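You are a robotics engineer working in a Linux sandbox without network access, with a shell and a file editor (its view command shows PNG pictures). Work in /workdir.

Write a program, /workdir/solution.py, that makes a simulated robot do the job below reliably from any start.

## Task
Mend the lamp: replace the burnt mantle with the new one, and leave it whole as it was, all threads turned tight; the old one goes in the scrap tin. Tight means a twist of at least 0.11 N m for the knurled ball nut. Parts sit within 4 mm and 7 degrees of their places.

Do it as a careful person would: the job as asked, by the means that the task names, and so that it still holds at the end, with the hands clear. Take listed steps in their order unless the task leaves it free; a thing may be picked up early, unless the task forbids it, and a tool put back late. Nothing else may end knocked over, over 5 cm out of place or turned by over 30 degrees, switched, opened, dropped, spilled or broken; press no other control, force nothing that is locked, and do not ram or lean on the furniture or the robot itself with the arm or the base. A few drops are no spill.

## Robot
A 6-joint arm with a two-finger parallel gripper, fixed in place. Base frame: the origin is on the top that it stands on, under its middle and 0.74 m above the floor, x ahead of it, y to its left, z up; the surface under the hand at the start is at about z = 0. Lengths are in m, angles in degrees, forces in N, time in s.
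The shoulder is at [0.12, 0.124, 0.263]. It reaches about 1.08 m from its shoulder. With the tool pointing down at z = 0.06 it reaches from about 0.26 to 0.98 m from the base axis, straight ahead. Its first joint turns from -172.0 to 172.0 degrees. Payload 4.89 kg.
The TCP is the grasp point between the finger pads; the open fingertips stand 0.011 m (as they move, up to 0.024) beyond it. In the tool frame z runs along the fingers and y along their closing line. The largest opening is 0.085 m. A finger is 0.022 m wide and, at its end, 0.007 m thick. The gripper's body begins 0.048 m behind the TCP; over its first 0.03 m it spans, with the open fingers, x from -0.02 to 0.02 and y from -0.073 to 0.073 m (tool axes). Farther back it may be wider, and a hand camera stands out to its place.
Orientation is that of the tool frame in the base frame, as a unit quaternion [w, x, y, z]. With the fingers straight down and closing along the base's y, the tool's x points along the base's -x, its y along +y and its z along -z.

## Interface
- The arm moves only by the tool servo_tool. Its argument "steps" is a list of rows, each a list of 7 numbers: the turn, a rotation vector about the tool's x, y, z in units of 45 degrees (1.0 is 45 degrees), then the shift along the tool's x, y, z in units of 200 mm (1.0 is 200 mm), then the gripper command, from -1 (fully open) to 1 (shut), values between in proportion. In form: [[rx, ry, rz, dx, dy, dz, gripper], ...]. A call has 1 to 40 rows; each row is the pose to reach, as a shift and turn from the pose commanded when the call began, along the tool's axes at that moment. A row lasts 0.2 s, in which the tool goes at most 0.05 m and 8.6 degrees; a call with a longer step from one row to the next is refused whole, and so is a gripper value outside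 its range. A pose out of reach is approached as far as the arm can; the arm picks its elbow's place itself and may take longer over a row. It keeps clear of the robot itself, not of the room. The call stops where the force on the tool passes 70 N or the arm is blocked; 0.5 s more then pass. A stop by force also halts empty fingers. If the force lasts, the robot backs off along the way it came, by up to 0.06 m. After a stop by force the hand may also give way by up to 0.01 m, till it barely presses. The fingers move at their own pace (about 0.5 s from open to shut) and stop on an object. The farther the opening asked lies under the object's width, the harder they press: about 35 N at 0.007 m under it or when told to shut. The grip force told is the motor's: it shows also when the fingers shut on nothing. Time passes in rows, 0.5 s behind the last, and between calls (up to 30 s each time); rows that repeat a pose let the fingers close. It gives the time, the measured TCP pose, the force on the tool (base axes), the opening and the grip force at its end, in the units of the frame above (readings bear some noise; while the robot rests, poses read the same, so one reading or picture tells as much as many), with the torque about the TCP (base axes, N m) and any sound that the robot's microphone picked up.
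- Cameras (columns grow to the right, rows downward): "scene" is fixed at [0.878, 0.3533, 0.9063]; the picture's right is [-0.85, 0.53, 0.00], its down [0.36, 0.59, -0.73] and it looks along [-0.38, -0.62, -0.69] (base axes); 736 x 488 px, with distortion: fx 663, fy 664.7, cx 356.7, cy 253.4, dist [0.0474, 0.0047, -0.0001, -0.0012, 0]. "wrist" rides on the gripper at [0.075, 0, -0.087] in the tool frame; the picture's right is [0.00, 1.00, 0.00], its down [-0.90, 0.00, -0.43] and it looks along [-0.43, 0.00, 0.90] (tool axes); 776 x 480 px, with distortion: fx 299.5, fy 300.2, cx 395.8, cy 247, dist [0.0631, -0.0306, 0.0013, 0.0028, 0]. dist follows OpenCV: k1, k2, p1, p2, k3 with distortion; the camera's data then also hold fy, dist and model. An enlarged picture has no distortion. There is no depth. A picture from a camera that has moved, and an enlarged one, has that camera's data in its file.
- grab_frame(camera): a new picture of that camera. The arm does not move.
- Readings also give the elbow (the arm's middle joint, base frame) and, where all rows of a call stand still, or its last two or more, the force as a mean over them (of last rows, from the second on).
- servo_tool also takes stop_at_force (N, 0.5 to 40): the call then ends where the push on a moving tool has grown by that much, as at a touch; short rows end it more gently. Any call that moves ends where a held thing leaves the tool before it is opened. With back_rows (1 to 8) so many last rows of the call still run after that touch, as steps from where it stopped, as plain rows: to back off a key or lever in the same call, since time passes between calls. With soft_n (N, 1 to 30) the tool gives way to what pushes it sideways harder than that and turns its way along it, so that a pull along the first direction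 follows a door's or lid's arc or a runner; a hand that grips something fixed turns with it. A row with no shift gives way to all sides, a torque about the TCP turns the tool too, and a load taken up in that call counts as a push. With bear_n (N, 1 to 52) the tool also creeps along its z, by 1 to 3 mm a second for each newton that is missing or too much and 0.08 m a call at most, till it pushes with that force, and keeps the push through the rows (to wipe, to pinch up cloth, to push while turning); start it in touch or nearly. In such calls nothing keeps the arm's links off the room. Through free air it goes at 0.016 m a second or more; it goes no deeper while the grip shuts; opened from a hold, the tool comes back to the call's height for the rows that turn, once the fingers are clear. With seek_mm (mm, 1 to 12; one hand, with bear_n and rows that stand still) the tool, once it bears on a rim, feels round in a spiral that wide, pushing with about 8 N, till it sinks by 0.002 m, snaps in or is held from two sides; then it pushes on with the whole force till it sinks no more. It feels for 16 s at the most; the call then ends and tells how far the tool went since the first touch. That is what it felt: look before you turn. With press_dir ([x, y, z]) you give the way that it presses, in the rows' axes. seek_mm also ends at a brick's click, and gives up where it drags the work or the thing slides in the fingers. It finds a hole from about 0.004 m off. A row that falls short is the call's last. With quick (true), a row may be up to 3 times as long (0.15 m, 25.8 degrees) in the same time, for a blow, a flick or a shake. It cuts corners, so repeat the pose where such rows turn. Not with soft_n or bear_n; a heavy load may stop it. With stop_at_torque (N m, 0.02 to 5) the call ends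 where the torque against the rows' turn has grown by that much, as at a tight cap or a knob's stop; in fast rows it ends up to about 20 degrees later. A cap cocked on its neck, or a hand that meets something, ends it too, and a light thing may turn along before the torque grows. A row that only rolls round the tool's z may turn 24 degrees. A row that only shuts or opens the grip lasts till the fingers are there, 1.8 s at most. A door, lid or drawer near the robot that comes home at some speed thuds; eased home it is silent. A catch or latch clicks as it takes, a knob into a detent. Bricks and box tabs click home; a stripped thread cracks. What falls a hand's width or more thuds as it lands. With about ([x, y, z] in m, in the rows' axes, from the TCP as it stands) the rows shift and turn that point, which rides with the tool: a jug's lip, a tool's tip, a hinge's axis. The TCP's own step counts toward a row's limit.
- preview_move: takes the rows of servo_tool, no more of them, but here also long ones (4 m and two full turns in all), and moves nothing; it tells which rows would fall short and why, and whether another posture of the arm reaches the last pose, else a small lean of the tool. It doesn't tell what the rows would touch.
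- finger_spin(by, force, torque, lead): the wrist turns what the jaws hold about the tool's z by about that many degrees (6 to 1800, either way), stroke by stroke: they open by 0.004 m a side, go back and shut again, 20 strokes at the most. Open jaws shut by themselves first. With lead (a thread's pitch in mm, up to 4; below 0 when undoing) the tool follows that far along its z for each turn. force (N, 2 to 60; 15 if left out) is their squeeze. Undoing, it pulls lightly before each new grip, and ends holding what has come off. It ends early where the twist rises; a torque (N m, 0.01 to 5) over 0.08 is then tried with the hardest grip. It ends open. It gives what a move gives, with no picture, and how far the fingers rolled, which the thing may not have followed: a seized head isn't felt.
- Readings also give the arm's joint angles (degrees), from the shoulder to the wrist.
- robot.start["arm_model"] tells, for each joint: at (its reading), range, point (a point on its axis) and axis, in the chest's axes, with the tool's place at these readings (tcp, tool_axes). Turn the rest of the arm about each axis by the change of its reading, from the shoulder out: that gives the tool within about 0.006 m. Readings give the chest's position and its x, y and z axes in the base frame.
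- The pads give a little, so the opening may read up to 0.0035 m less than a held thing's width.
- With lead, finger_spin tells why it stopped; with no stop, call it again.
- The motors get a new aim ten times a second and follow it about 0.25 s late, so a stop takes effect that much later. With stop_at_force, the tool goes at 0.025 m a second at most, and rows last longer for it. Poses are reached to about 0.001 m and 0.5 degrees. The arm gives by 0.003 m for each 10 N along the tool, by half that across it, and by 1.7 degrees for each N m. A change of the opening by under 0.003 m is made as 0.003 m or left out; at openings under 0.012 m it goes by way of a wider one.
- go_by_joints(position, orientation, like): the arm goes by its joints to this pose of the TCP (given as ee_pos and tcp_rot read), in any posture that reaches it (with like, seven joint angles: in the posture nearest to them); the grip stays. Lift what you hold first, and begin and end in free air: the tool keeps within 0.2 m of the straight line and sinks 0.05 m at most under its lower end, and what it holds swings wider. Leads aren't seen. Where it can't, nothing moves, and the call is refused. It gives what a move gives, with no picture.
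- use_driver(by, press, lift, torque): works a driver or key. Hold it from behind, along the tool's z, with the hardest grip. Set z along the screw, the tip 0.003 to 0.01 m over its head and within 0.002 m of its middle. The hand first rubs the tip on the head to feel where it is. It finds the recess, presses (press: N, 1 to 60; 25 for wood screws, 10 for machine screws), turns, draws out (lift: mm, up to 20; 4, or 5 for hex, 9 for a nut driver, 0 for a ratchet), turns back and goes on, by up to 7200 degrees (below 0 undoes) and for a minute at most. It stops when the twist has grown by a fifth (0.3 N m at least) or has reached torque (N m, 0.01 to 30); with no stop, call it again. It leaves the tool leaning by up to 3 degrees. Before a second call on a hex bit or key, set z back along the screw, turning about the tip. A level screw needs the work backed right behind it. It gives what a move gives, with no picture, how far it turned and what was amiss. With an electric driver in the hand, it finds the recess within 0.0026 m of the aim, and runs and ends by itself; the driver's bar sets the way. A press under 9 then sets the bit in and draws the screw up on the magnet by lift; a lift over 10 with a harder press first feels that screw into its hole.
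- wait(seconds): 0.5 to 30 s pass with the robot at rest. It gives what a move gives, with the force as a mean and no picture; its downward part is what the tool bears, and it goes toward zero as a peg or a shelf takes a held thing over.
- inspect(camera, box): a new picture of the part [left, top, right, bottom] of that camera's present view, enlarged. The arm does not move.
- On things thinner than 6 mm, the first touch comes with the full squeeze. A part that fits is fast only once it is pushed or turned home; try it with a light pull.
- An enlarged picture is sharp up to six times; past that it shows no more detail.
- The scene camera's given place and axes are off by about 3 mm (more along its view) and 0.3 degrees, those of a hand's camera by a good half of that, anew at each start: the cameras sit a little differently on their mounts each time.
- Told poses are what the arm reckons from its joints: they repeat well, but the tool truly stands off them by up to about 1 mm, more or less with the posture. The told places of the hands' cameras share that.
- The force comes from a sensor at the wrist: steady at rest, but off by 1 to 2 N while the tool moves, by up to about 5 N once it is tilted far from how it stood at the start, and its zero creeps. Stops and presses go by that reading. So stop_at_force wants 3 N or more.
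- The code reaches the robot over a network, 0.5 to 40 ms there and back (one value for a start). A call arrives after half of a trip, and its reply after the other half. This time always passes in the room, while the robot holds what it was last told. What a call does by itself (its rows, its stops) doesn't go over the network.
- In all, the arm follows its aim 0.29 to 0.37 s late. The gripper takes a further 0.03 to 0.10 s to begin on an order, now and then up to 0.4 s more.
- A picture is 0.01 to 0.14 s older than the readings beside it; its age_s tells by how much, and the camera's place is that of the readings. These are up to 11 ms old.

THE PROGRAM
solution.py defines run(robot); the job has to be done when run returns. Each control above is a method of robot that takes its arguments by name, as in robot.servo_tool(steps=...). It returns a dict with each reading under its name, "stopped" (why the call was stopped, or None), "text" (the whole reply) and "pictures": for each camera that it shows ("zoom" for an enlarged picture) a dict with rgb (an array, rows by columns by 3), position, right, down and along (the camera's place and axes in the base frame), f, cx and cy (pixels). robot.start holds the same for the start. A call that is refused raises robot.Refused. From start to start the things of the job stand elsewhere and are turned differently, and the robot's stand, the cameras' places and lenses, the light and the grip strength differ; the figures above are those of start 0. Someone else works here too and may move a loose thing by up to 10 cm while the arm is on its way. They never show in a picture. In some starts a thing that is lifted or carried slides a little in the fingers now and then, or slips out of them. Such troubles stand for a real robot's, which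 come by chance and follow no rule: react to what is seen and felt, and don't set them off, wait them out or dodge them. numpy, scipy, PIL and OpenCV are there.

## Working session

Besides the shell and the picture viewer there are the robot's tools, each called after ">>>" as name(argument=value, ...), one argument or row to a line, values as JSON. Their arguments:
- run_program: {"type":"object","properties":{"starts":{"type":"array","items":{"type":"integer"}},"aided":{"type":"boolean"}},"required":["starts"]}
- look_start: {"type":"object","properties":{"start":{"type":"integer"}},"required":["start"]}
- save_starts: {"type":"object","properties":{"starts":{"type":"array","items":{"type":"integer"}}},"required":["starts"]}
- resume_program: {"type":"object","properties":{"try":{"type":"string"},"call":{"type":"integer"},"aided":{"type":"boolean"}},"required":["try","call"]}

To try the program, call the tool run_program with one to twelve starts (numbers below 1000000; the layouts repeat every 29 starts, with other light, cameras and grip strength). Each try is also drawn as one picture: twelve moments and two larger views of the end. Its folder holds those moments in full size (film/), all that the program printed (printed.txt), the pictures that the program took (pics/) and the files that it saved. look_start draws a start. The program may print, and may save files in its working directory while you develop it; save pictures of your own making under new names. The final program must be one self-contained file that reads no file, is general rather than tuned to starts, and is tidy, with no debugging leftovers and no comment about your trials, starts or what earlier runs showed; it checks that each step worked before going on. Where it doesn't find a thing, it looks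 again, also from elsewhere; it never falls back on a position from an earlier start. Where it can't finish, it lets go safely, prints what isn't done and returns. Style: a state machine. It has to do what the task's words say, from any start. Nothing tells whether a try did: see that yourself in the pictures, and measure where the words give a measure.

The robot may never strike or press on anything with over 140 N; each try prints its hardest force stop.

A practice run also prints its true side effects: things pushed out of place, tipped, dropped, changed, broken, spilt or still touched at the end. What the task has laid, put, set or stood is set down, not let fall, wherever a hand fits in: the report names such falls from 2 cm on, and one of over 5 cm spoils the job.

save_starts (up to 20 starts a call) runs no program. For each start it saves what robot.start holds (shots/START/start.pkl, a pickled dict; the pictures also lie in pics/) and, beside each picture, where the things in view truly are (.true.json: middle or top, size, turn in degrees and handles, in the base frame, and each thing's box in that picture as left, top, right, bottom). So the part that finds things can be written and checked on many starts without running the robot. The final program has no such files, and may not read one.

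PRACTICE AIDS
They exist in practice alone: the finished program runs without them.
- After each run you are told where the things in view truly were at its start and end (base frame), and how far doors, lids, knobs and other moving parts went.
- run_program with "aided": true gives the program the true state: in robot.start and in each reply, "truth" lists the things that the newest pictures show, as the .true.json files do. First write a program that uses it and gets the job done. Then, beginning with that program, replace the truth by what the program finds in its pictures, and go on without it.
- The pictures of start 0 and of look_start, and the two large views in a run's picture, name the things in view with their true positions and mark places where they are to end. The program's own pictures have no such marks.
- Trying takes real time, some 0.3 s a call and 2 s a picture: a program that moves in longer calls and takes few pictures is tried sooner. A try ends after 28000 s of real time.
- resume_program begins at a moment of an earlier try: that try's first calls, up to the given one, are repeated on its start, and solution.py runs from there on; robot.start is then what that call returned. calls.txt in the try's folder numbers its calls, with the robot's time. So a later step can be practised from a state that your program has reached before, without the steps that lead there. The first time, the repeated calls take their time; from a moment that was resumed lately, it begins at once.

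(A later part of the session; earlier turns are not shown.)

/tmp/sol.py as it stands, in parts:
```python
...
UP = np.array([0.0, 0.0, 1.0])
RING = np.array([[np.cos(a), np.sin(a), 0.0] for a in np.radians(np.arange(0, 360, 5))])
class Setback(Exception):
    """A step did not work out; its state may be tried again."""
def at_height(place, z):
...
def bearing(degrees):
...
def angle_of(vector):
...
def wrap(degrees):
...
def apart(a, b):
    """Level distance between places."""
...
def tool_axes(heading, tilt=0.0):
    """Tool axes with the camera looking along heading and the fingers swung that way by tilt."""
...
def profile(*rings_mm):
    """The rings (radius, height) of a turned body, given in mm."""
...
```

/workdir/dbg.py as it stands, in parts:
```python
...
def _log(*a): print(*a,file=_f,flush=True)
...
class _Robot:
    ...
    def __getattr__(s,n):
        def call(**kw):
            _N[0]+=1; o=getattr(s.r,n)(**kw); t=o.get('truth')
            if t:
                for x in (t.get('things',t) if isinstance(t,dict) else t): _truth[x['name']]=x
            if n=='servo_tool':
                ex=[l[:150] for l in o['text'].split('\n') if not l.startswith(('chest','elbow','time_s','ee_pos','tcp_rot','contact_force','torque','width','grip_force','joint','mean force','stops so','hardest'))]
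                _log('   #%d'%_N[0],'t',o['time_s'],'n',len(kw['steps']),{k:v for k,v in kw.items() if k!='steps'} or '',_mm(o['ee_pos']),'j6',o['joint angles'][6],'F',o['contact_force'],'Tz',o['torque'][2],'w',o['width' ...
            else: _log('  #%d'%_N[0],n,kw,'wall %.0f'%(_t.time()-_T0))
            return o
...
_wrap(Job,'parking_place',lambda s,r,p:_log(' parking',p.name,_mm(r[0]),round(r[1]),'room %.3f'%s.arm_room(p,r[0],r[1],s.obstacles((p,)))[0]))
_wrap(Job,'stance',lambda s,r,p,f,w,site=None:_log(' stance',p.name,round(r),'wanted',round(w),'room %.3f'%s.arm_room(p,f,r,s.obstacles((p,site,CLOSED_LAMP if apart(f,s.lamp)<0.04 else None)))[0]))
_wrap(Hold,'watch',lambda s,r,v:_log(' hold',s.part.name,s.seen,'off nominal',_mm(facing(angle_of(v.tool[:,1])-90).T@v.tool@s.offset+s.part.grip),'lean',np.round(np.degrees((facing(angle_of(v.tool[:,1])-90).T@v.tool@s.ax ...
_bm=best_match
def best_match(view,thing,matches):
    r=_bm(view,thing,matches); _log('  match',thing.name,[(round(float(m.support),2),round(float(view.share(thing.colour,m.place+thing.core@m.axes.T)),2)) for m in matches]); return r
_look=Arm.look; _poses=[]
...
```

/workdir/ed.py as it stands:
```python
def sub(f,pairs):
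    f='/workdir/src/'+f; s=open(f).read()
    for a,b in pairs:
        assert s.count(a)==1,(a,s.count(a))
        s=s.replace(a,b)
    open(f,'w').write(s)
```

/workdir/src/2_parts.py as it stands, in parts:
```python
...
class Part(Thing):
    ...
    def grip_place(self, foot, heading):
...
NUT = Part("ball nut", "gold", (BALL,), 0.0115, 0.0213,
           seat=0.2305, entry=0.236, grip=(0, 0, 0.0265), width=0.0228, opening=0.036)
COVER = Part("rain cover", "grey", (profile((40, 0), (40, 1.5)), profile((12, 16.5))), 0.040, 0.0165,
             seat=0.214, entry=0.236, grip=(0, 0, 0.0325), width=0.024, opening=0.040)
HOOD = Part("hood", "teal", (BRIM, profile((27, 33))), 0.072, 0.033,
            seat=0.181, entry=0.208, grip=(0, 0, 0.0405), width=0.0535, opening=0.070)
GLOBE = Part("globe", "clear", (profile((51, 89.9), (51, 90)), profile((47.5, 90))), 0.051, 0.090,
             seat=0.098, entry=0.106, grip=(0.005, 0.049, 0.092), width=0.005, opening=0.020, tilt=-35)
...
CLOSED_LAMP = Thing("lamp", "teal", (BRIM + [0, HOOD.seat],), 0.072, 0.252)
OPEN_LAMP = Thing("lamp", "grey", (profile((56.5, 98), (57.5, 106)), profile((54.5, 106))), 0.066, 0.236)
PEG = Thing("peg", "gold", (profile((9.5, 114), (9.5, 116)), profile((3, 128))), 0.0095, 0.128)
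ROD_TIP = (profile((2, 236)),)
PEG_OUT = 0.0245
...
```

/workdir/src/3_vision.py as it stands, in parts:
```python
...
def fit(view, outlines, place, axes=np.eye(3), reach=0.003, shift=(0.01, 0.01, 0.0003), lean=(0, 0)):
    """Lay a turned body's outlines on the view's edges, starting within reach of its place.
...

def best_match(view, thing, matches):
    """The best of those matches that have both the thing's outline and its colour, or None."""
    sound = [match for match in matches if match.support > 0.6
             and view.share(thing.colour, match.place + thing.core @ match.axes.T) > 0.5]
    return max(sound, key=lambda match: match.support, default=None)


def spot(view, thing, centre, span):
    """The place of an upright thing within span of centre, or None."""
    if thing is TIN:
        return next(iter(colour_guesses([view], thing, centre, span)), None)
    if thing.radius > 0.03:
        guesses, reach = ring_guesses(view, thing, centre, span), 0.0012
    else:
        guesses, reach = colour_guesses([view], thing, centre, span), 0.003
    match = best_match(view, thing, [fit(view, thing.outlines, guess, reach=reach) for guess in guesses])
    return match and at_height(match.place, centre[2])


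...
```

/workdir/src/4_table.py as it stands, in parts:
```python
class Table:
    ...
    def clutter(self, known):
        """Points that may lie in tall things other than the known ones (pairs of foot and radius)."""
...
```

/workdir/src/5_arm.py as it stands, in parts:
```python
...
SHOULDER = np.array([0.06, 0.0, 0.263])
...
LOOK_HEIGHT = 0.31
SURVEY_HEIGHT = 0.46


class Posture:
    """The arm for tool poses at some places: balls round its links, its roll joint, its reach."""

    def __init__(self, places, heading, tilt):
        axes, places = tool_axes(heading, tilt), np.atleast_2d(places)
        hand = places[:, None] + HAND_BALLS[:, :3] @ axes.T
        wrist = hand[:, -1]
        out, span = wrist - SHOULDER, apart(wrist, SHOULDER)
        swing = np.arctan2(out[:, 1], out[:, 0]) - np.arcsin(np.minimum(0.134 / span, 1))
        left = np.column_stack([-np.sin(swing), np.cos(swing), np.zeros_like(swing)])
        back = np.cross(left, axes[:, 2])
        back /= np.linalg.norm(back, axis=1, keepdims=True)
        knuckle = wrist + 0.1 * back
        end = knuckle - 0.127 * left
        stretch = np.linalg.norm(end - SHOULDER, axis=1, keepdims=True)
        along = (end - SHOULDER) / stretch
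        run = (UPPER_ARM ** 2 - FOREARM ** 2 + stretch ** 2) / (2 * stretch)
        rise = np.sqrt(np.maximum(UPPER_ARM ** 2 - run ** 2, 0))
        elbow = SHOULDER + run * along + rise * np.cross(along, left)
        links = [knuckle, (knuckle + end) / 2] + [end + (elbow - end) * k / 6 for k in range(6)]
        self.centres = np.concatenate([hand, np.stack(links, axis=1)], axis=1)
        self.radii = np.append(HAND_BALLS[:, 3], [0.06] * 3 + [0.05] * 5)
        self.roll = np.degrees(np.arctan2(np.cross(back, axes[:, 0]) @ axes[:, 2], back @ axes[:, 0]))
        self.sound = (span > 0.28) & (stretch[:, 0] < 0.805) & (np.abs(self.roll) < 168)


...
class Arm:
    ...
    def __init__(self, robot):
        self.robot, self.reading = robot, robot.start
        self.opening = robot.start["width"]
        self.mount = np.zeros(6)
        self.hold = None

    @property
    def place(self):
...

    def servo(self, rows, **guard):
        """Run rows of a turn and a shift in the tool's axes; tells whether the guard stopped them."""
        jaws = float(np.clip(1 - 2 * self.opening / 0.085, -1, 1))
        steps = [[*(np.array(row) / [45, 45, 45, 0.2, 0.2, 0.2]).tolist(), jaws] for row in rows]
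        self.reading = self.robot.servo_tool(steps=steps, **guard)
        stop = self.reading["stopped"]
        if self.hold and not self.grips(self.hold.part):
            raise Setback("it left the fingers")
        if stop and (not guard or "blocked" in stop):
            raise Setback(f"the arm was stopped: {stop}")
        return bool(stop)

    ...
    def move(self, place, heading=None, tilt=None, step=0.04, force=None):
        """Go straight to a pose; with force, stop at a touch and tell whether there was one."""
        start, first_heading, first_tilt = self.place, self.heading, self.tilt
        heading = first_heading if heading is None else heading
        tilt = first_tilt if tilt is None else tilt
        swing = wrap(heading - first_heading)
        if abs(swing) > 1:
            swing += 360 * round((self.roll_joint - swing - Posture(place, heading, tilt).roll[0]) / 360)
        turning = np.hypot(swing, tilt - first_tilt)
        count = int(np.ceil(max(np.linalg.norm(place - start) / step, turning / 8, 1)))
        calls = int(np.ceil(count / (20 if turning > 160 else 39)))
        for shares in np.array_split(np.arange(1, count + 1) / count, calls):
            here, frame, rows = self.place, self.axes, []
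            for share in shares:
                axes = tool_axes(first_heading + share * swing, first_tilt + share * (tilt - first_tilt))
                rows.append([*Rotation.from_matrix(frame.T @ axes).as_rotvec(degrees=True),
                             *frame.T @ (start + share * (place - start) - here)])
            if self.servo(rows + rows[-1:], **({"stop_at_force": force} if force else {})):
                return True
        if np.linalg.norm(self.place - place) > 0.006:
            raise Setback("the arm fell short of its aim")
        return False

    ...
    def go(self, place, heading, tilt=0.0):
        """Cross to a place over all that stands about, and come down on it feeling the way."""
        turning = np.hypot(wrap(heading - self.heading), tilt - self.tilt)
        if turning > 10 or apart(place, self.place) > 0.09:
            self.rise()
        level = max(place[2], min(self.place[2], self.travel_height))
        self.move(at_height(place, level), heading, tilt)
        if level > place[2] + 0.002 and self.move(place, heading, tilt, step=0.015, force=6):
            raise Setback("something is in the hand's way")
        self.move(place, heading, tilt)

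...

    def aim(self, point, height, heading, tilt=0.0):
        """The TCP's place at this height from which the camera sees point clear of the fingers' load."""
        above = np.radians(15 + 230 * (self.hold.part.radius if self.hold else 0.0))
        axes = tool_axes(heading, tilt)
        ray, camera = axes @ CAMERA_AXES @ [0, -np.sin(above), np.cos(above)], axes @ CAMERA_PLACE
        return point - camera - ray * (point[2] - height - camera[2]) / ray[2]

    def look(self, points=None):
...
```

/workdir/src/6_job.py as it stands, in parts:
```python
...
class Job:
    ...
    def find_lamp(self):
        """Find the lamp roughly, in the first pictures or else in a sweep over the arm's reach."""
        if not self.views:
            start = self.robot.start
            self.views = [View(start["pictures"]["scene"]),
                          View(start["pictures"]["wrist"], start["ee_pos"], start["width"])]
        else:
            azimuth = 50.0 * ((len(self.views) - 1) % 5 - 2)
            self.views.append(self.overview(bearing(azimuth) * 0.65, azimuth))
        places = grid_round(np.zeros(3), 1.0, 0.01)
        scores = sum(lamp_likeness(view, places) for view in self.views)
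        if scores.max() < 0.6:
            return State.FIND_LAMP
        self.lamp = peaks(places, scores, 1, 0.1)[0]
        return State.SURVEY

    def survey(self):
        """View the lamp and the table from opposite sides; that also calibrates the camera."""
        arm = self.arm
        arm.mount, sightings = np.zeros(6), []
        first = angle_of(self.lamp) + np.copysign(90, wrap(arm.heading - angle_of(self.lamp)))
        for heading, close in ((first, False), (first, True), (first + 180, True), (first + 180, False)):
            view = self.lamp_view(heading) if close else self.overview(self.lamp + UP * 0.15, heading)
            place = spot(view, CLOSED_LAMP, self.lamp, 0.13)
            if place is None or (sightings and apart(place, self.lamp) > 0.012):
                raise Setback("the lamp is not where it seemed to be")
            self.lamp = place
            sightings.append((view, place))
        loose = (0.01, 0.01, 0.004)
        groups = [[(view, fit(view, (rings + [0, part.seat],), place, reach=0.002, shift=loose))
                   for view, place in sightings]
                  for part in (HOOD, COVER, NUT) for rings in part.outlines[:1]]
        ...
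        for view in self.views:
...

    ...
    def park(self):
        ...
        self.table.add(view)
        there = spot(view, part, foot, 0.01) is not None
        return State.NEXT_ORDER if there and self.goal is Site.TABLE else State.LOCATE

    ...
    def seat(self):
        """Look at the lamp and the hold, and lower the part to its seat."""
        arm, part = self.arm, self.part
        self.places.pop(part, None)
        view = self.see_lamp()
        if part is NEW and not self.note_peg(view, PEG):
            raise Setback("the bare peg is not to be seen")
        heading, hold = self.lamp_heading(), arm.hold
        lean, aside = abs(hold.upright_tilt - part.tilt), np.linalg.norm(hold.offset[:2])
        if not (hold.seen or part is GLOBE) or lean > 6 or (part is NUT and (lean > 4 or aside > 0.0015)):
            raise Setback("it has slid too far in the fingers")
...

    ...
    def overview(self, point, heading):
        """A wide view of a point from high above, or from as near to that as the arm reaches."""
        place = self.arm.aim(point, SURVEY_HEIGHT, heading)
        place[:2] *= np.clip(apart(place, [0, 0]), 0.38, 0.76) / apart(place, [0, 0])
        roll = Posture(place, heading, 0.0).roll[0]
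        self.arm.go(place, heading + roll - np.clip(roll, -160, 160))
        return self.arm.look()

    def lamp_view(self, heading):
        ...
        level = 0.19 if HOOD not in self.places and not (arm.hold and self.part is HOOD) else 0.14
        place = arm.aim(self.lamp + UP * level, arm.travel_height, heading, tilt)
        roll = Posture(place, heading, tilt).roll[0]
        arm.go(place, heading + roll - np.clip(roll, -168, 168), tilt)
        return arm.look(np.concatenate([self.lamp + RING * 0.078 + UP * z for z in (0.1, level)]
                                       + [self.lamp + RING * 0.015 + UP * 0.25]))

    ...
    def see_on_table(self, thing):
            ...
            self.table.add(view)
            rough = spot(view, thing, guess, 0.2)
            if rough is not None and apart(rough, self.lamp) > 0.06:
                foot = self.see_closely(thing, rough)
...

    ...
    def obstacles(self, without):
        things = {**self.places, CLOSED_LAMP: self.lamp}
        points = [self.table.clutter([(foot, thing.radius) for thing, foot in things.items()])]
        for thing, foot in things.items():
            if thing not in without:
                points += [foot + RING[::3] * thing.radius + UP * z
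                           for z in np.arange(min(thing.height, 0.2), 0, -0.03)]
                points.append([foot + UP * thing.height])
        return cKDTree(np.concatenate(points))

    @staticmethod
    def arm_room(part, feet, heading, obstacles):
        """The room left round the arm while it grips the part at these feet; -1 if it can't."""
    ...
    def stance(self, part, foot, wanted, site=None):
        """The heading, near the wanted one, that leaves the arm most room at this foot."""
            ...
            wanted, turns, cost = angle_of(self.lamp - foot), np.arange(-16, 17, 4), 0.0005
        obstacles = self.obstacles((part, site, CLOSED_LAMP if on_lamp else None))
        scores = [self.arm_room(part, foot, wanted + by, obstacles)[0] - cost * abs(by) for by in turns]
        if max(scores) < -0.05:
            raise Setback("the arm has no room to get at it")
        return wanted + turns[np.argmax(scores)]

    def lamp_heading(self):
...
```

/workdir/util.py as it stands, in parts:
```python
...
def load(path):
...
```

```bash
cd /workdir; head -2 runs/011_start1/log.txt | cut -c1-1500; sed -n '3,$p' runs/011_start1/log.txt | sed 's/the arm would meet the robot.s body/BODY/g' | cut -c1-235 | head -50
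```

```text
{'stopped': None, 'text': "would fall short: row 7 (row 7: the arm would meet the robot's body; short by 0.034 m and 0.0 degrees; no clear posture reaches the last pose from here; it does with the tool turned by [11.0, 10.0, -3.0] degrees about the base axes)", 'would fall short': "row 7 (row 7: the arm would meet the robot's body; short by 0.034 m and 0.0 degrees; no clear posture reaches the last pose from here; it does with the tool turned by [11.0, 10.0, -3.0] degrees about the base axes)", 'truth': [{'name': 'camp lamp base', 'centre': [0.505, -0.371, 0.118], 'size': [0.132, 0.132, 0.236], 'yaw': -180.0, 'tilt': 0, 'foot_top_z': [0.0, 0.236]}, {'name': 'white mantle', 'centre': [0.529, -0.371, 0.139], 'size': [0.023, 0.023, 0.045], 'yaw': -180.0, 'tilt': 0, 'foot_top_z': [0.116, 0.161]}, {'name': 'new mantle', 'centre': [0.2, -0.255, 0.023], 'size': [0.023, 0.023, 0.045], 'yaw': -68.0, 'tilt': 0, 'foot_top_z': [0.0, 0.045]}, {'name': 'glass globe', 'centre': [0.505, -0.371, 0.143], 'size': [0.102, 0.102, 0.09], 'yaw': -180.0, 'tilt': 0, 'foot_top_z': [0.098, 0.188]}, {'name': 'lamp hood', 'centre': [0.505, -0.371, 0.198], 'size': [0.144, 0.144, 0.033], 'yaw': -180.0, 'tilt': 0, 'foot_top_z': [0.181, 0.214]}, {'name': 'rain cover', 'centre': [0.505, -0.371, 0.222], 'size': [0.08, 0.076, 0.016], 'yaw': -180.0, 'tilt': 0, 'foot_top_z': [0.214, 0.231]}, {'name': 'knurled ball nut', 'centre': [0.505, -0.371, 0.242], 'size': [0.023, 0.023, 0.021], 'yaw': -180.0, 'tilt': 0, 'fo
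{'stopped': None, 'text': 'every row is in reach', 'every row is in reach': '', 'truth': [{'name': 'camp lamp base', 'centre': [0.505, -0.371, 0.118], 'size': [0.132, 0.132, 0.236], 'yaw': -180.0, 'tilt': 0, 'foot_top_z': [0.0, 0.236]}, {'name': 'white mantle', 'centre': [0.529, -0.371, 0.139], 'size': [0.023, 0.023, 0.045], 'yaw': -180.0, 'tilt': 0, 'foot_top_z': [0.116, 0.161]}, {'name': 'new mantle', 'centre': [0.2, -0.255, 0.023], 'size': [0.023, 0.023, 0.045], 'yaw': -68.0, 'tilt': 0, 'foot_top_z': [0.0, 0.045]}, {'name': 'glass globe', 'centre': [0.505, -0.371, 0.143], 'size': [0.102, 0.102, 0.09], 'yaw': -180.0, 'tilt': 0, 'foot_top_z': [0.098, 0.188]}, {'name': 'lamp hood', 'centre': [0.505, -0.371, 0.198], 'size': [0.144, 0.144, 0.033], 'yaw': -180.0, 'tilt': 0, 'foot_top_z': [0.181, 0.214]}, {'name': 'rain cover', 'centre': [0.505, -0.371, 0.222], 'size': [0.08, 0.076, 0.016], 'yaw': -180.0, 'tilt': 0, 'foot_top_z': [0.214, 0.231]}, {'name': 'knurled ball nut', 'centre': [0.505, -0.371, 0.242], 'size': [0.023, 0.023, 0.021], 'yaw': -180.0, 'tilt': 0, 'foot_top_z': [0.231, 0.252]}, {'name': 'burnt mantle', 'centre': [0.481, -0.371, 0.139], 'size': [0.023, 0.023, 0.045], 'yaw': -180.0, 'tilt': 0, 'foot_top_z': [0.116, 0.161]}, {'name': 'mantle scrap', 'top': [0.687, -0.192, 0.004], 'size': [0.104, 0.079], 'yaw': -60.0}]}
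[0.2, -0.254, 0.034] 0 -180 [ True] [91.] [[0.2, -0.254, 0.276], [0.198, -0.154, 0.276], [0.071, -0.157, 0.276]] 0.2 every row is in reach
[0.2, -0.254, 0.034] 0 -150 [ True] [61.] [[0.2, -0.254, 0.276], [0.198, -0.154, 0.276], [0.071, -0.157, 0.276]] 0.2 every row is in reach
[0.2, -0.254, 0.034] 0 -120 [ True] [31.] [[0.2, -0.254, 0.276], [0.198, -0.154, 0.276], [0.071, -0.157, 0.276]] 0.3 would fall short: row 7 (row 7: BODY; short by 0.039 m and 0.0 degrees; no clear posture reaches the last pose from he
[0.2, -0.254, 0.034] 0 -90 [ True] [1.] [[0.2, -0.254, 0.276], [0.198, -0.154, 0.276], [0.071, -0.157, 0.276]] 0.2 every row is in reach
[0.2, -0.254, 0.034] 0 -60 [ True] [-29.] [[0.2, -0.254, 0.276], [0.198, -0.154, 0.276], [0.071, -0.157, 0.276]] 0.2 every row is in reach
[0.2, -0.254, 0.034] 0 -30 [ True] [-59.] [[0.2, -0.254, 0.276], [0.198, -0.154, 0.276], [0.071, -0.157, 0.276]] 0.2 every row is in reach
[0.2, -0.254, 0.034] 0 0 [ True] [-89.] [[0.2, -0.254, 0.276], [0.198, -0.154, 0.276], [0.071, -0.157, 0.276]] 0.2 every row is in reach
[0.2, -0.254, 0.034] 0 30 [ True] [-119.] [[0.2, -0.254, 0.276], [0.198, -0.154, 0.276], [0.071, -0.157, 0.276]] 0.2 every row is in reach
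[0.2, -0.254, 0.034] 0 60 [ True] [-149.] [[0.2, -0.254, 0.276], [0.198, -0.154, 0.276], [0.071, -0.157, 0.276]] 0.2 would fall short: row 7 (row 7: BODY; short by 0.037 m and 0.0 degrees; no clear posture reaches the last pose from he
[0.2, -0.254, 0.034] 0 90 [False] [-179.] [[0.2, -0.254, 0.276], [0.198, -0.154, 0.276], [0.071, -0.157, 0.276]] 0.2 would fall short: row 6, 7 (row 6: joint 6 at its end (1 is at the shoulder); short by 0.006 m and 2.0 degrees; anothe
[0.2, -0.254, 0.034] 0 120 [ True] [151.] [[0.2, -0.254, 0.276], [0.198, -0.154, 0.276], [0.071, -0.157, 0.276]] 0.5 would fall short: row 5, 6, 7 (row 5: joint 6 at its end (1 is at the shoulder); short by 0.01 m and 63.0 degrees; ano
[0.2, -0.254, 0.034] 0 150 [ True] [121.] [[0.2, -0.254, 0.276], [0.198, -0.154, 0.276], [0.071, -0.157, 0.276]] 0.4 would fall short: row 6, 7 (row 6: joint 6 at its end (1 is at the shoulder); short by 0.01 m and 61.0 degrees; anothe
[0.2, -0.254, 0.034] 12 -180 [ True] [102.] [[0.25, -0.254, 0.271], [0.23, -0.156, 0.275], [0.105, -0.182, 0.275]] 0.5 would fall short: row 6, 7 (row 6: joint 6 at its end (1 is at the shoulder); short by 0.013 m and 85.0 degrees; ano
[0.2, -0.254, 0.034] 12 -150 [ True] [71.] [[0.244, -0.229, 0.271], [0.224, -0.131, 0.264], [0.099, -0.157, 0.264]] 0.2 every row is in reach
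[0.2, -0.254, 0.034] 12 -120 [False] [37.] [[0.225, -0.21, 0.271], [0.211, -0.113, 0.254], [0.086, -0.131, 0.254]] 0.3 would fall short: row 7 (row 7: BODY; short by 0.071 m and 0.0 degrees; no clear posture reaches the last pose from 
[0.2, -0.254, 0.034] 12 -90 [False] [2.] [[0.2, -0.204, 0.271], [0.197, -0.106, 0.25], [0.07, -0.11, 0.25]] 0.3 would fall short: row 7 (row 7: BODY; short by 0.118 m and 0.0 degrees; no clear posture reaches the last pose from here; i
[0.2, -0.254, 0.034] 12 -60 [False] [-35.] [[0.175, -0.21, 0.271], [0.184, -0.112, 0.254], [0.058, -0.1, 0.254]] 0.2 would fall short: row 7 (row 7: BODY; short by 0.125 m and 0.0 degrees; no clear posture reaches the last pose from he
[0.2, -0.254, 0.034] 12 -30 [False] [-69.] [[0.156, -0.229, 0.271], [0.173, -0.131, 0.263], [0.048, -0.109, 0.263]] 0.2 would fall short: row 7 (row 7: BODY; short by 0.107 m and 0.0 degrees; no clear posture reaches the last pose from
[0.2, -0.254, 0.034] 12 0 [False] [-101.] [[0.15, -0.254, 0.271], [0.168, -0.156, 0.275], [0.043, -0.133, 0.275]] 0.2 would fall short: row 7 (row 7: BODY; short by 0.058 m and 0.0 degrees; no clear posture reaches the last pose from h
[0.2, -0.254, 0.034] 12 30 [ True] [-129.] [[0.156, -0.279, 0.271], [0.17, -0.181, 0.284], [0.044, -0.163, 0.284]] 0.2 would fall short: row 7 (row 7: BODY; short by 0.039 m and 0.0 degrees; no clear posture reaches the last pose from 
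[0.2, -0.254, 0.034] 12 60 [ True] [-154.] [[0.175, -0.298, 0.271], [0.181, -0.2, 0.289], [0.055, -0.191, 0.289]] 0.3 would fall short: row 7 (row 7: BODY; short by 0.033 m and 0.0 degrees; no clear posture reaches the last pose from h
[0.2, -0.254, 0.034] 12 90 [False] [-179.] [[0.2, -0.304, 0.271], [0.198, -0.207, 0.291], [0.071, -0.209, 0.291]] 0.3 would fall short: row 6, 7 (row 6: joint 6 at its end (1 is at the shoulder); short by 0.008 m and 3.0 degrees; anoth
[0.2, -0.254, 0.034] 12 120 [ True] [156.] [[0.225, -0.298, 0.271], [0.215, -0.2, 0.29], [0.089, -0.213, 0.29]] 0.4 would fall short: row 5, 6, 7 (row 5: joint 6 at its end (1 is at the shoulder); short by 0.01 m and 61.0 degrees; anot
[0.2, -0.254, 0.034] 12 150 [ True] [130.] [[0.244, -0.279, 0.271], [0.227, -0.181, 0.284], [0.102, -0.203, 0.284]] 0.4 would fall short: row 6, 7 (row 6: joint 6 at its end (1 is at the shoulder); short by 0.009 m and 57.0 degrees; an
[0.2, -0.254, 0.034] 24 -180 [ True] [112.] [[0.298, -0.254, 0.255], [0.264, -0.161, 0.271], [0.145, -0.206, 0.271]] 0.4 would fall short: row 6, 7 (row 6: joint 6 at its end (1 is at the shoulder); short by 0.012 m and 79.0 degrees; a
[0.2, -0.254, 0.034] 24 -150 [ True] [81.] [[0.285, -0.205, 0.255], [0.248, -0.112, 0.249], [0.13, -0.159, 0.249]] 0.2 every row is in reach
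[0.2, -0.254, 0.034] 24 -120 [False] [44.] [[0.249, -0.169, 0.255], [0.222, -0.077, 0.226], [0.1, -0.113, 0.226]] 0.3 would fall short: row 7 (row 7: BODY; short by 0.128 m and 0.0 degrees; no clear posture reaches the last pose from h
[0.2, -0.254, 0.034] 24 -90 [False] [2.] [[0.2, -0.156, 0.255], [0.197, -0.064, 0.214], [0.07, -0.069, 0.214]] 0.2 would fall short: row 7 (row 7: BODY; short by 0.188 m and 0.0 degrees; no clear posture reaches the last pose from here
[0.2, -0.254, 0.034] 24 -60 [False] [-44.] [[0.151, -0.169, 0.255], [0.177, -0.077, 0.226], [0.055, -0.042, 0.226]] 0.3 would fall short: row 7 (row 7: BODY; short by 0.189 m and 0.0 degrees; no clear posture reaches the last pose from
[0.2, -0.254, 0.034] 24 -30 [False] [-84.] [[0.115, -0.205, 0.255], [0.156, -0.114, 0.251], [0.04, -0.062, 0.251]] 0.3 would fall short: row 7 (row 7: BODY; short by 0.155 m and 0.0 degrees; no clear posture reaches the last pose from 
[0.2, -0.254, 0.034] 24 0 [False] [-114.] [[0.102, -0.254, 0.255], [0.139, -0.163, 0.272], [0.021, -0.115, 0.272]] 0.2 would fall short: row 7 (row 7: BODY; short by 0.087 m and 0.0 degrees; no clear posture reaches the last pose from 
[0.2, -0.254, 0.034] 24 30 [ True] [-138.] [[0.115, -0.303, 0.255], [0.14, -0.211, 0.285], [0.018, -0.177, 0.285]] 0.2 would fall short: row 7 (row 7: BODY; short by 0.045 m and 0.0 degrees; no clear posture reaches the last pose from 
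[0.2, -0.254, 0.034] 24 60 [ True] [-159.] [[0.151, -0.339, 0.255], [0.163, -0.248, 0.293], [0.037, -0.231, 0.293]] 0.2 every row is in reach
[0.2, -0.254, 0.034] 24 90 [False] [-179.] [[0.2, -0.352, 0.255], [0.198, -0.261, 0.296], [0.071, -0.263, 0.296]] 0.2 would fall short: row 6, 7 (row 6: joint 6 at its end (1 is at the shoulder); short by 0.009 m and 3.0 degrees; anoth
[0.2, -0.254, 0.034] 24 120 [ True] [161.] [[0.249, -0.339, 0.255], [0.235, -0.248, 0.293], [0.109, -0.268, 0.293]] 0.3 would fall short: row 5, 6, 7 (row 5: joint 6 at its end (1 is at the shoulder); short by 0.009 m and 57.0 degrees;
[0.2, -0.254, 0.034] 24 150 [ True] [138.] [[0.285, -0.303, 0.255], [0.259, -0.212, 0.285], [0.137, -0.246, 0.285]] 0.3 would fall short: row 6, 7 (row 6: joint 6 at its end (1 is at the shoulder); short by 0.009 m and 53.0 degrees; an
[0.2, -0.254, 0.034] 35 -180 [ True] [122.] [[0.339, -0.254, 0.232], [0.296, -0.169, 0.262], [0.182, -0.226, 0.262]] 0.3 would fall short: row 6, 7 (row 6: joint 6 at its end (1 is at the shoulder); short by 0.011 m and 71.0 degrees; a
[0.2, -0.254, 0.034] 35 -150 [ True] [90.] [[0.32, -0.185, 0.232], [0.27, -0.098, 0.232], [0.16, -0.161, 0.232]] 0.2 every row is in reach
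[0.2, -0.254, 0.034] 35 -120 [False] [49.] [[0.269, -0.134, 0.232], [0.231, -0.05, 0.195], [0.115, -0.103, 0.195]] 0.3 would fall short: row 7 (row 7: BODY; short by 0.164 m and 0.0 degrees; no clear posture reaches the last pose from 
[0.2, -0.254, 0.034] 35 -90 [False] [2.] [[0.2, -0.115, 0.232], [0.196, -0.033, 0.175], [0.069, -0.04, 0.175]] 0.3 would fall short: row 7 (row 7: BODY; short by 0.24 m and 0.0 degrees; no clear posture reaches the last pose from here;
[0.2, -0.254, 0.034] 35 -60 [False] [-60.] [[0.131, -0.134, 0.232], [0.185, -0.055, 0.203], [0.08, 0.017, 0.203]] 0.4 would fall short: row 7 (row 7: BODY; short by 0.265 m and 0.0 degrees; no clear posture reaches the last pose from h
[0.2, -0.254, 0.034] 35 -30 [False] [-102.] [[0.08, -0.185, 0.232], [0.144, -0.109, 0.244], [0.047, -0.027, 0.244]] 0.2 would fall short: row 7 (row 7: BODY; short by 0.198 m and 0.0 degrees; no clear posture reaches the last pose from
[0.2, -0.254, 0.034] 35 0 [False] [-127.] [[0.061, -0.254, 0.232], [0.11, -0.174, 0.267], [0.002, -0.108, 0.267]] 0.2 would fall short: row 7 (row 7: BODY; short by 0.088 m and 0.0 degrees; no clear posture reaches the last pose from h
[0.2, -0.254, 0.034] 35 30 [ True] [-146.] [[0.08, -0.323, 0.232], [0.111, -0.241, 0.28], [-0.007, -0.196, 0.28]] 0.4 would fall short: row 6, 7 (row 6: BODY; short by 0.011 m and 2.0 degrees; no clear posture reaches the last pose fro
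[0.2, -0.254, 0.034] 35 60 [ True] [-163.] [[0.131, -0.374, 0.232], [0.145, -0.292, 0.287], [0.02, -0.27, 0.287]] 0.2 every row is in reach
[0.2, -0.254, 0.034] 35 90 [False] [-179.] [[0.2, -0.393, 0.232], [0.199, -0.311, 0.29], [0.072, -0.313, 0.29]] 0.2 would fall short: row 6, 7 (row 6: joint 6 at its end (1 is at the shoulder); short by 0.012 m and 4.0 degrees; another
[0.2, -0.254, 0.034] 35 120 [ True] [164.] [[0.269, -0.374, 0.232], [0.253, -0.292, 0.287], [0.129, -0.317, 0.287]] 0.5 would fall short: row 5, 6, 7 (row 5: joint 6 at its end (1 is at the shoulder); short by 0.009 m and 53.0 degrees;
[0.2, -0.254, 0.034] 35 150 [ True] [145.] [[0.32, -0.323, 0.232], [0.29, -0.241, 0.279], [0.171, -0.284, 0.279]] 0.4 would fall short: row 6, 7 (row 6: joint 6 at its end (1 is at the shoulder); short by 0.008 m and 49.0 degrees; anot
[0.3, -0.195, 0.034] 0 -180 [ True] [115.] [[0.3, -0.195, 0.276], [0.257, -0.105, 0.276], [0.142, -0.159, 0.276]] 0.2 every row is in reach
[0.3, -0.195, 0.034] 0 -150 [ True] [85.] [[0.3, -0.195, 0.276], [0.257, -0.105, 0.276], [0.142, -0.159, 0.276]] 0.2 every row is in reach
```

```bash
cd /workdir && python - <<'E'
from ed import sub
sub('2_parts.py',[
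('''ROD_TIP = (profile((2, 236)),)''','''LAMP_BULK = profile((66, 20), (66, 50), (62, 80), (58, 106), (36, 135), (36, 160), (3, 190), (3, 215), (3, 236))
ROD_TIP = (profile((2, 236)),)'''),
])
sub('3_vision.py',[
('''def best_match(view, thing, matches):
    """The best of those matches that have both the thing's outline and its colour, or None."""
    sound = [match for match in matches if match.support > 0.6
''','''def best_match(view, thing, matches, least=0.6):
    """The best of those matches that have both the thing's outline and its colour, or None."""
    sound = [match for match in matches if match.support > least
'''),
('''def spot(view, thing, centre, span):
    """The place of an upright thing within span of centre, or None."""''','''def spot(view, thing, centre, span, rough=False):
    """The place of an upright thing within span of centre, or None; rough allows for a poor view."""'''),
('''    match = best_match(view, thing, [fit(view, thing.outlines, guess, reach=reach) for guess in guesses])
''','''    shift = (0.01, 0.01, 0.004 if rough else 0.0003)
    matches = [fit(view, thing.outlines, guess, reach=reach, shift=shift) for guess in guesses]
    match = best_match(view, thing, matches, 0.5 if rough else 0.6)
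'''),
])
sub('5_arm.py',[
('''        self.mount = np.zeros(6)
        self.hold = None
''','''        self.mount = np.zeros(6)
        self.hold = None
        self.bumps = []     # places and headings at which something was in the hand's way
'''),
('''    def servo(self, rows, **guard):
        """Run rows of a turn and a shift in the tool's axes; tells whether the guard stopped them."""
        jaws = float(np.clip(1 - 2 * self.opening / 0.085, -1, 1))
        steps = [[*(np.array(row) / [45, 45, 45, 0.2, 0.2, 0.2]).tolist(), jaws] for row in rows]
        self.reading = self.robot.servo_tool(steps=steps, **guard)
''','''    def steps(self, rows):
        jaws = float(np.clip(1 - 2 * self.opening / 0.085, -1, 1))
        return [[*(np.array(row) / [45, 45, 45, 0.2, 0.2, 0.2]).tolist(), jaws] for row in rows]

    def row_to(self, place, heading, tilt):
        spin = Rotation.from_matrix(self.axes.T @ tool_axes(heading, tilt)).as_rotvec(degrees=True)
        return np.concatenate([spin, self.axes.T @ (place - self.place)])

    def swing_to(self, place, heading, tilt):
        """The change of heading, the short way or the long, that keeps the roll joint in its range."""
        swing = wrap(heading - self.heading)
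        return swing + 360 * round((self.roll_joint - swing - Posture(place, heading, tilt).roll[0]) / 360)

    def reaches(self, place, heading, tilt):
        """Whether the arm can come down on this pose."""
        rows = np.array([self.row_to(at_height(place, z), heading, tilt) for z in (LOOK_HEIGHT, place[2])])
        swing = self.swing_to(place, heading, tilt)
        if abs(swing) > 90 and swing * rows[0, 2] > 0:
            rows[:, :3] *= 1 - 360 / np.linalg.norm(rows[0, :3])
        return "fall short" not in self.robot.preview_move(steps=self.steps(rows))["text"]

    def servo(self, rows, **guard):
        """Run rows of a turn and a shift in the tool's axes; tells whether the guard stopped them."""
        self.reading = self.robot.servo_tool(steps=self.steps(rows), **guard)
'''),
('''        """Go straight to a pose; with force, stop at a touch and tell whether there was one."""''',
 '''        """Go to a pose; with force, stop at a touch and tell whether there was one."""'''),
('''        swing = wrap(heading - first_heading)
        if abs(swing) > 1:
            swing += 360 * round((self.roll_joint - swing - Posture(place, heading, tilt).roll[0]) / 360)
''','''        swing = self.swing_to(place, heading, tilt)
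'''),
('''            here, frame, rows = self.place, self.axes, []
            for share in shares:
                axes = tool_axes(first_heading + share * swing, first_tilt + share * (tilt - first_tilt))
                rows.append([*Rotation.from_matrix(frame.T @ axes).as_rotvec(degrees=True),
                             *frame.T @ (start + share * (place - start) - here)])
''','''            rows = [self.row_to(between(start, place, share), first_heading + share * swing,
                                first_tilt + share * (tilt - first_tilt)) for share in shares]
'''),
('''            raise Setback("something is in the hand's way")''','''            self.bumps.append((place, heading))
            raise Setback("something is in the hand's way")'''),
('''    def aim(self, point, height, heading, tilt=0.0):
        """The TCP's place at this height from which the camera sees point clear of the fingers' load."""
''','''    def aim(self, point, height, heading, tilt=0.0):
        """Go to this height so that the camera sees point past the fingers' load, as far as in reach."""
        roll = Posture(point, heading, tilt).roll[0]
        heading += roll - np.clip(roll, -160, 160)
'''),
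('''        return point - camera - ray * (point[2] - height - camera[2]) / ray[2]
''','''        place = point - camera - ray * (point[2] - height - camera[2]) / ray[2]
        shifts = np.array(sorted(np.arange(-0.4, 0.4, 0.01), key=abs))[:, None]
        places = place + shifts * bearing(angle_of(place - SHOULDER))
        high = places + UP * max(self.travel_height - height, 0.0)
        sound = Posture(places, heading, tilt).sound & Posture(high, heading, tilt).sound
        self.go(places[np.argmax(sound)], heading, tilt)
'''),
('''class Posture:''','''def between(start, end, share):
    """A place on the way from start to end that leads round the shoulder."""
    first, last = angle_of(start - SHOULDER), angle_of(end - SHOULDER)
    span = apart(start, SHOULDER) * (1 - share) + apart(end, SHOULDER) * share
    place = SHOULDER + bearing(first + share * wrap(last - first)) * span
    return at_height(place, start[2] * (1 - share) + end[2] * share)


class Posture:'''),
('''SURVEY_HEIGHT = 0.46
''','''SURVEY_HEIGHT = 0.46
OWN_STAND = (np.zeros(3), 0.23)     # the robot keeps clear of this by itself
'''),
])
sub('6_job.py',[
('''            azimuth = 50.0 * ((len(self.views) - 1) % 5 - 2)
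''','''            azimuth = 45.0 * ((len(self.views) - 1) % 3 - 1)
'''),
('''            place = spot(view, CLOSED_LAMP, self.lamp, 0.13)
''','''            place = spot(view, CLOSED_LAMP, self.lamp, 0.13, rough=True)
'''),
('''        there = spot(view, part, foot, 0.01) is not None
''','''        there = spot(view, part, foot, 0.01, rough=True) is not None
'''),
('''        """A wide view of a point from high above, or from as near to that as the arm reaches."""
        place = self.arm.aim(point, SURVEY_HEIGHT, heading)
        place[:2] *= np.clip(apart(place, [0, 0]), 0.38, 0.76) / apart(place, [0, 0])
        roll = Posture(place, heading, 0.0).roll[0]
        self.arm.go(place, heading + roll - np.clip(roll, -160, 160))
''','''        self.arm.aim(point, SURVEY_HEIGHT, heading)
'''),
('''        place = arm.aim(self.lamp + UP * level, arm.travel_height, heading, tilt)
        roll = Posture(place, heading, tilt).roll[0]
        arm.go(place, heading + roll - np.clip(roll, -168, 168), tilt)
''','''        arm.aim(self.lamp + UP * level, arm.travel_height, heading, tilt)
'''),
('''        arm = self.arm
        part = self.part
        heading = self.stance(part, foot, arm.heading, thing)
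        middle = foot + UP * thing.height * 0.7
        arm.go(arm.aim(middle, thing.height + (0.11 if arm.hold else 0.075), heading, part.tilt), heading, part.tilt)
''','''        arm, part = self.arm, self.part
        heading = self.stance(part, foot, arm.heading, thing)
        middle = foot + UP * thing.height * 0.7
        if thing is GLOBE:
            arm.aim(middle, LOOK_HEIGHT, heading)
        else:
            arm.aim(middle, thing.height + (0.11 if arm.hold else 0.075), heading, part.tilt)
'''),
('''            rough = spot(view, thing, guess, 0.2)
''','''            rough = spot(view, thing, guess, 0.2, rough=True)
'''),
('''        things = {**self.places, CLOSED_LAMP: self.lamp}
        points = [self.table.clutter([(foot, thing.radius) for thing, foot in things.items()])]
        for thing, foot in things.items():
            if thing not in without:
                points += [foot + RING[::3] * thing.radius + UP * z
                           for z in np.arange(min(thing.height, 0.2), 0, -0.03)]
                points.append([foot + UP * thing.height])
        return cKDTree(np.concatenate(points))
''','''        """Points on all that stands about, but for these things."""
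        things = dict(self.places)
        known = [OWN_STAND, (self.lamp, HOOD.radius), *((foot, thing.radius) for thing, foot in things.items())]
        points = [self.table.clutter(known)]
        if OPEN_LAMP not in without:
            points += [self.lamp + RING[::3] * radius + UP * z for radius, z in LAMP_BULK]
            things = {part: self.lamp + UP * part.seat for part in (GLOBE, HOOD, COVER, NUT)} | things
        for thing, foot in things.items():
            if thing not in without:
                points += [foot + RING[::3] * thing.radius + UP * z for z in np.arange(thing.height, 0, -0.03)]
        return cKDTree(np.concatenate(points))
'''),
('''        obstacles = self.obstacles((part, site, CLOSED_LAMP if on_lamp else None))
        scores = [self.arm_room(part, foot, wanted + by, obstacles)[0] - cost * abs(by) for by in turns]
        if max(scores) < -0.05:
            raise Setback("the arm has no room to get at it")
        return wanted + turns[np.argmax(scores)]
''','''        obstacles = self.obstacles((part, site, OPEN_LAMP if on_lamp else None))
        headings = wanted + turns
        room = np.array([self.arm_room(part, foot, heading, obstacles)[0] for heading in headings])
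        bumps = sum(np.abs(wrap(headings - heading)) < 25
                    for place, heading in self.arm.bumps if apart(place, foot) < 0.06)
        for k in np.argsort(cost * np.abs(turns) + 0.03 * bumps - room):
            if room[k] > -0.04 and self.arm.reaches(part.grip_place(foot, headings[k]), headings[k], part.tilt):
                return headings[k]
        raise Setback("the arm has no room to get at it")
'''),
])
s=open('dbg.py').read()
s=s.replace("CLOSED_LAMP if apart","OPEN_LAMP if apart").replace("def best_match(view,thing,matches):\n    r=_bm(view,thing,matches)","def best_match(view,thing,matches,least=0.6):\n    r=_bm(view,thing,matches,least)")
s=s.replace("            else: _log('  #%d'%_N[0],n,kw,","            elif n=='preview_move':\n                if 'short' in o['text']: _log('  #%d'%_N[0],'preview',o['text'][:120])\n            else: _log('  #%d'%_N[0],n,kw,")
open('dbg.py','w').write(s)
E
python --version; ./mk.sh dbg; python t10.py | cut -c1-110
```

```text
Python 3.13.15
1334 solution.py
010_start1 -180 [ True] 0.024 ball 2 [ 0.21 -0.29  0.09] obst [ 0.18 -0.34  0.08]
010_start1 -150 [ True] 0.043 ball 2 [ 0.23 -0.28  0.09] obst [ 0.2  -0.34  0.05]
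010_start1 -120 [False] 0.052 ball 5 [ 0.21 -0.23  0.14] obst [ 0.15 -0.32  0.17]
010_start1 -90 [False] 0.049 ball 5 [ 0.2  -0.23  0.14] obst [ 0.15 -0.32  0.17]
010_start1 -60 [False] 0.035 ball 3 [ 0.16 -0.26  0.09] obst [ 0.13 -0.32  0.11]
010_start1 -30 [False] 0.026 ball 3 [ 0.17 -0.28  0.09] obst [ 0.13 -0.32  0.11]
010_start1 0 [False] 0.007 ball 7 [ 0.15 -0.25  0.27] obst [ 0.14 -0.32  0.26]
010_start1 30 [ True] -0.016 ball 7 [ 0.16 -0.28  0.27] obst [ 0.14 -0.32  0.26]
010_start1 60 [ True] -0.024 ball 4 [ 0.15 -0.34  0.12] obst [ 0.15 -0.34  0.11]
010_start1 90 [False] -0.014 ball 4 [ 0.2  -0.35  0.12] obst [ 0.18 -0.35  0.11]
010_start1 120 [ True] 0.003 ball 4 [ 0.25 -0.34  0.12] obst [ 0.23 -0.37  0.11]
010_start1 150 [ True] 0.017 ball 2 [ 0.19 -0.29  0.09] obst [ 0.18 -0.34  0.08]
010_start12 -180 [ True] -0.007 ball 3 [ 0.62 -0.27  0.09] obst [ 0.62 -0.25  0.08]
010_start12 -150 [ True] -0.015 ball 8 [ 0.58 -0.22  0.28] obst [ 0.6  -0.2   0.25]
010_start12 -120 [ True] -0.020 ball 8 [ 0.56 -0.2   0.27] obst [ 0.57 -0.2   0.23]
010_start12 -90 [ True] -0.025 ball 6 [ 0.61 -0.27  0.2 ] obst [ 0.61 -0.26  0.21]
010_start12 -60 [ True] -0.019 ball 6 [ 0.59 -0.28  0.2 ] obst [ 0.59 -0.26  0.21]
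010_start12 -30 [ True] -0.008 ball 6 [ 0.58 -0.29  0.2 ] obst [ 0.59 -0.26  0.21]
010_start12 0 [ True] -0.008 ball 2 [ 0.6  -0.27  0.09] obst [ 0.61 -0.25  0.08]
010_start12 30 [ True] 0.004 ball 2 [ 0.58 -0.28  0.09] obst [ 0.59 -0.25  0.08]
010_start12 60 [ True] -0.008 ball 10 [ 0.43 -0.37  0.28] obst [ 0.43 -0.42  0.26]
010_start12 90 [ True] -0.012 ball 10 [ 0.45 -0.38  0.29] obst [ 0.44 -0.42  0.26]
010_start12 120 [ True] 0.002 ball 10 [ 0.48 -0.38  0.29] obst [ 0.46 -0.43  0.26]
010_start12 150 [False] 0.008 ball 3 [ 0.64 -0.28  0.09] obst [ 0.62 -0.25  0.08]
```

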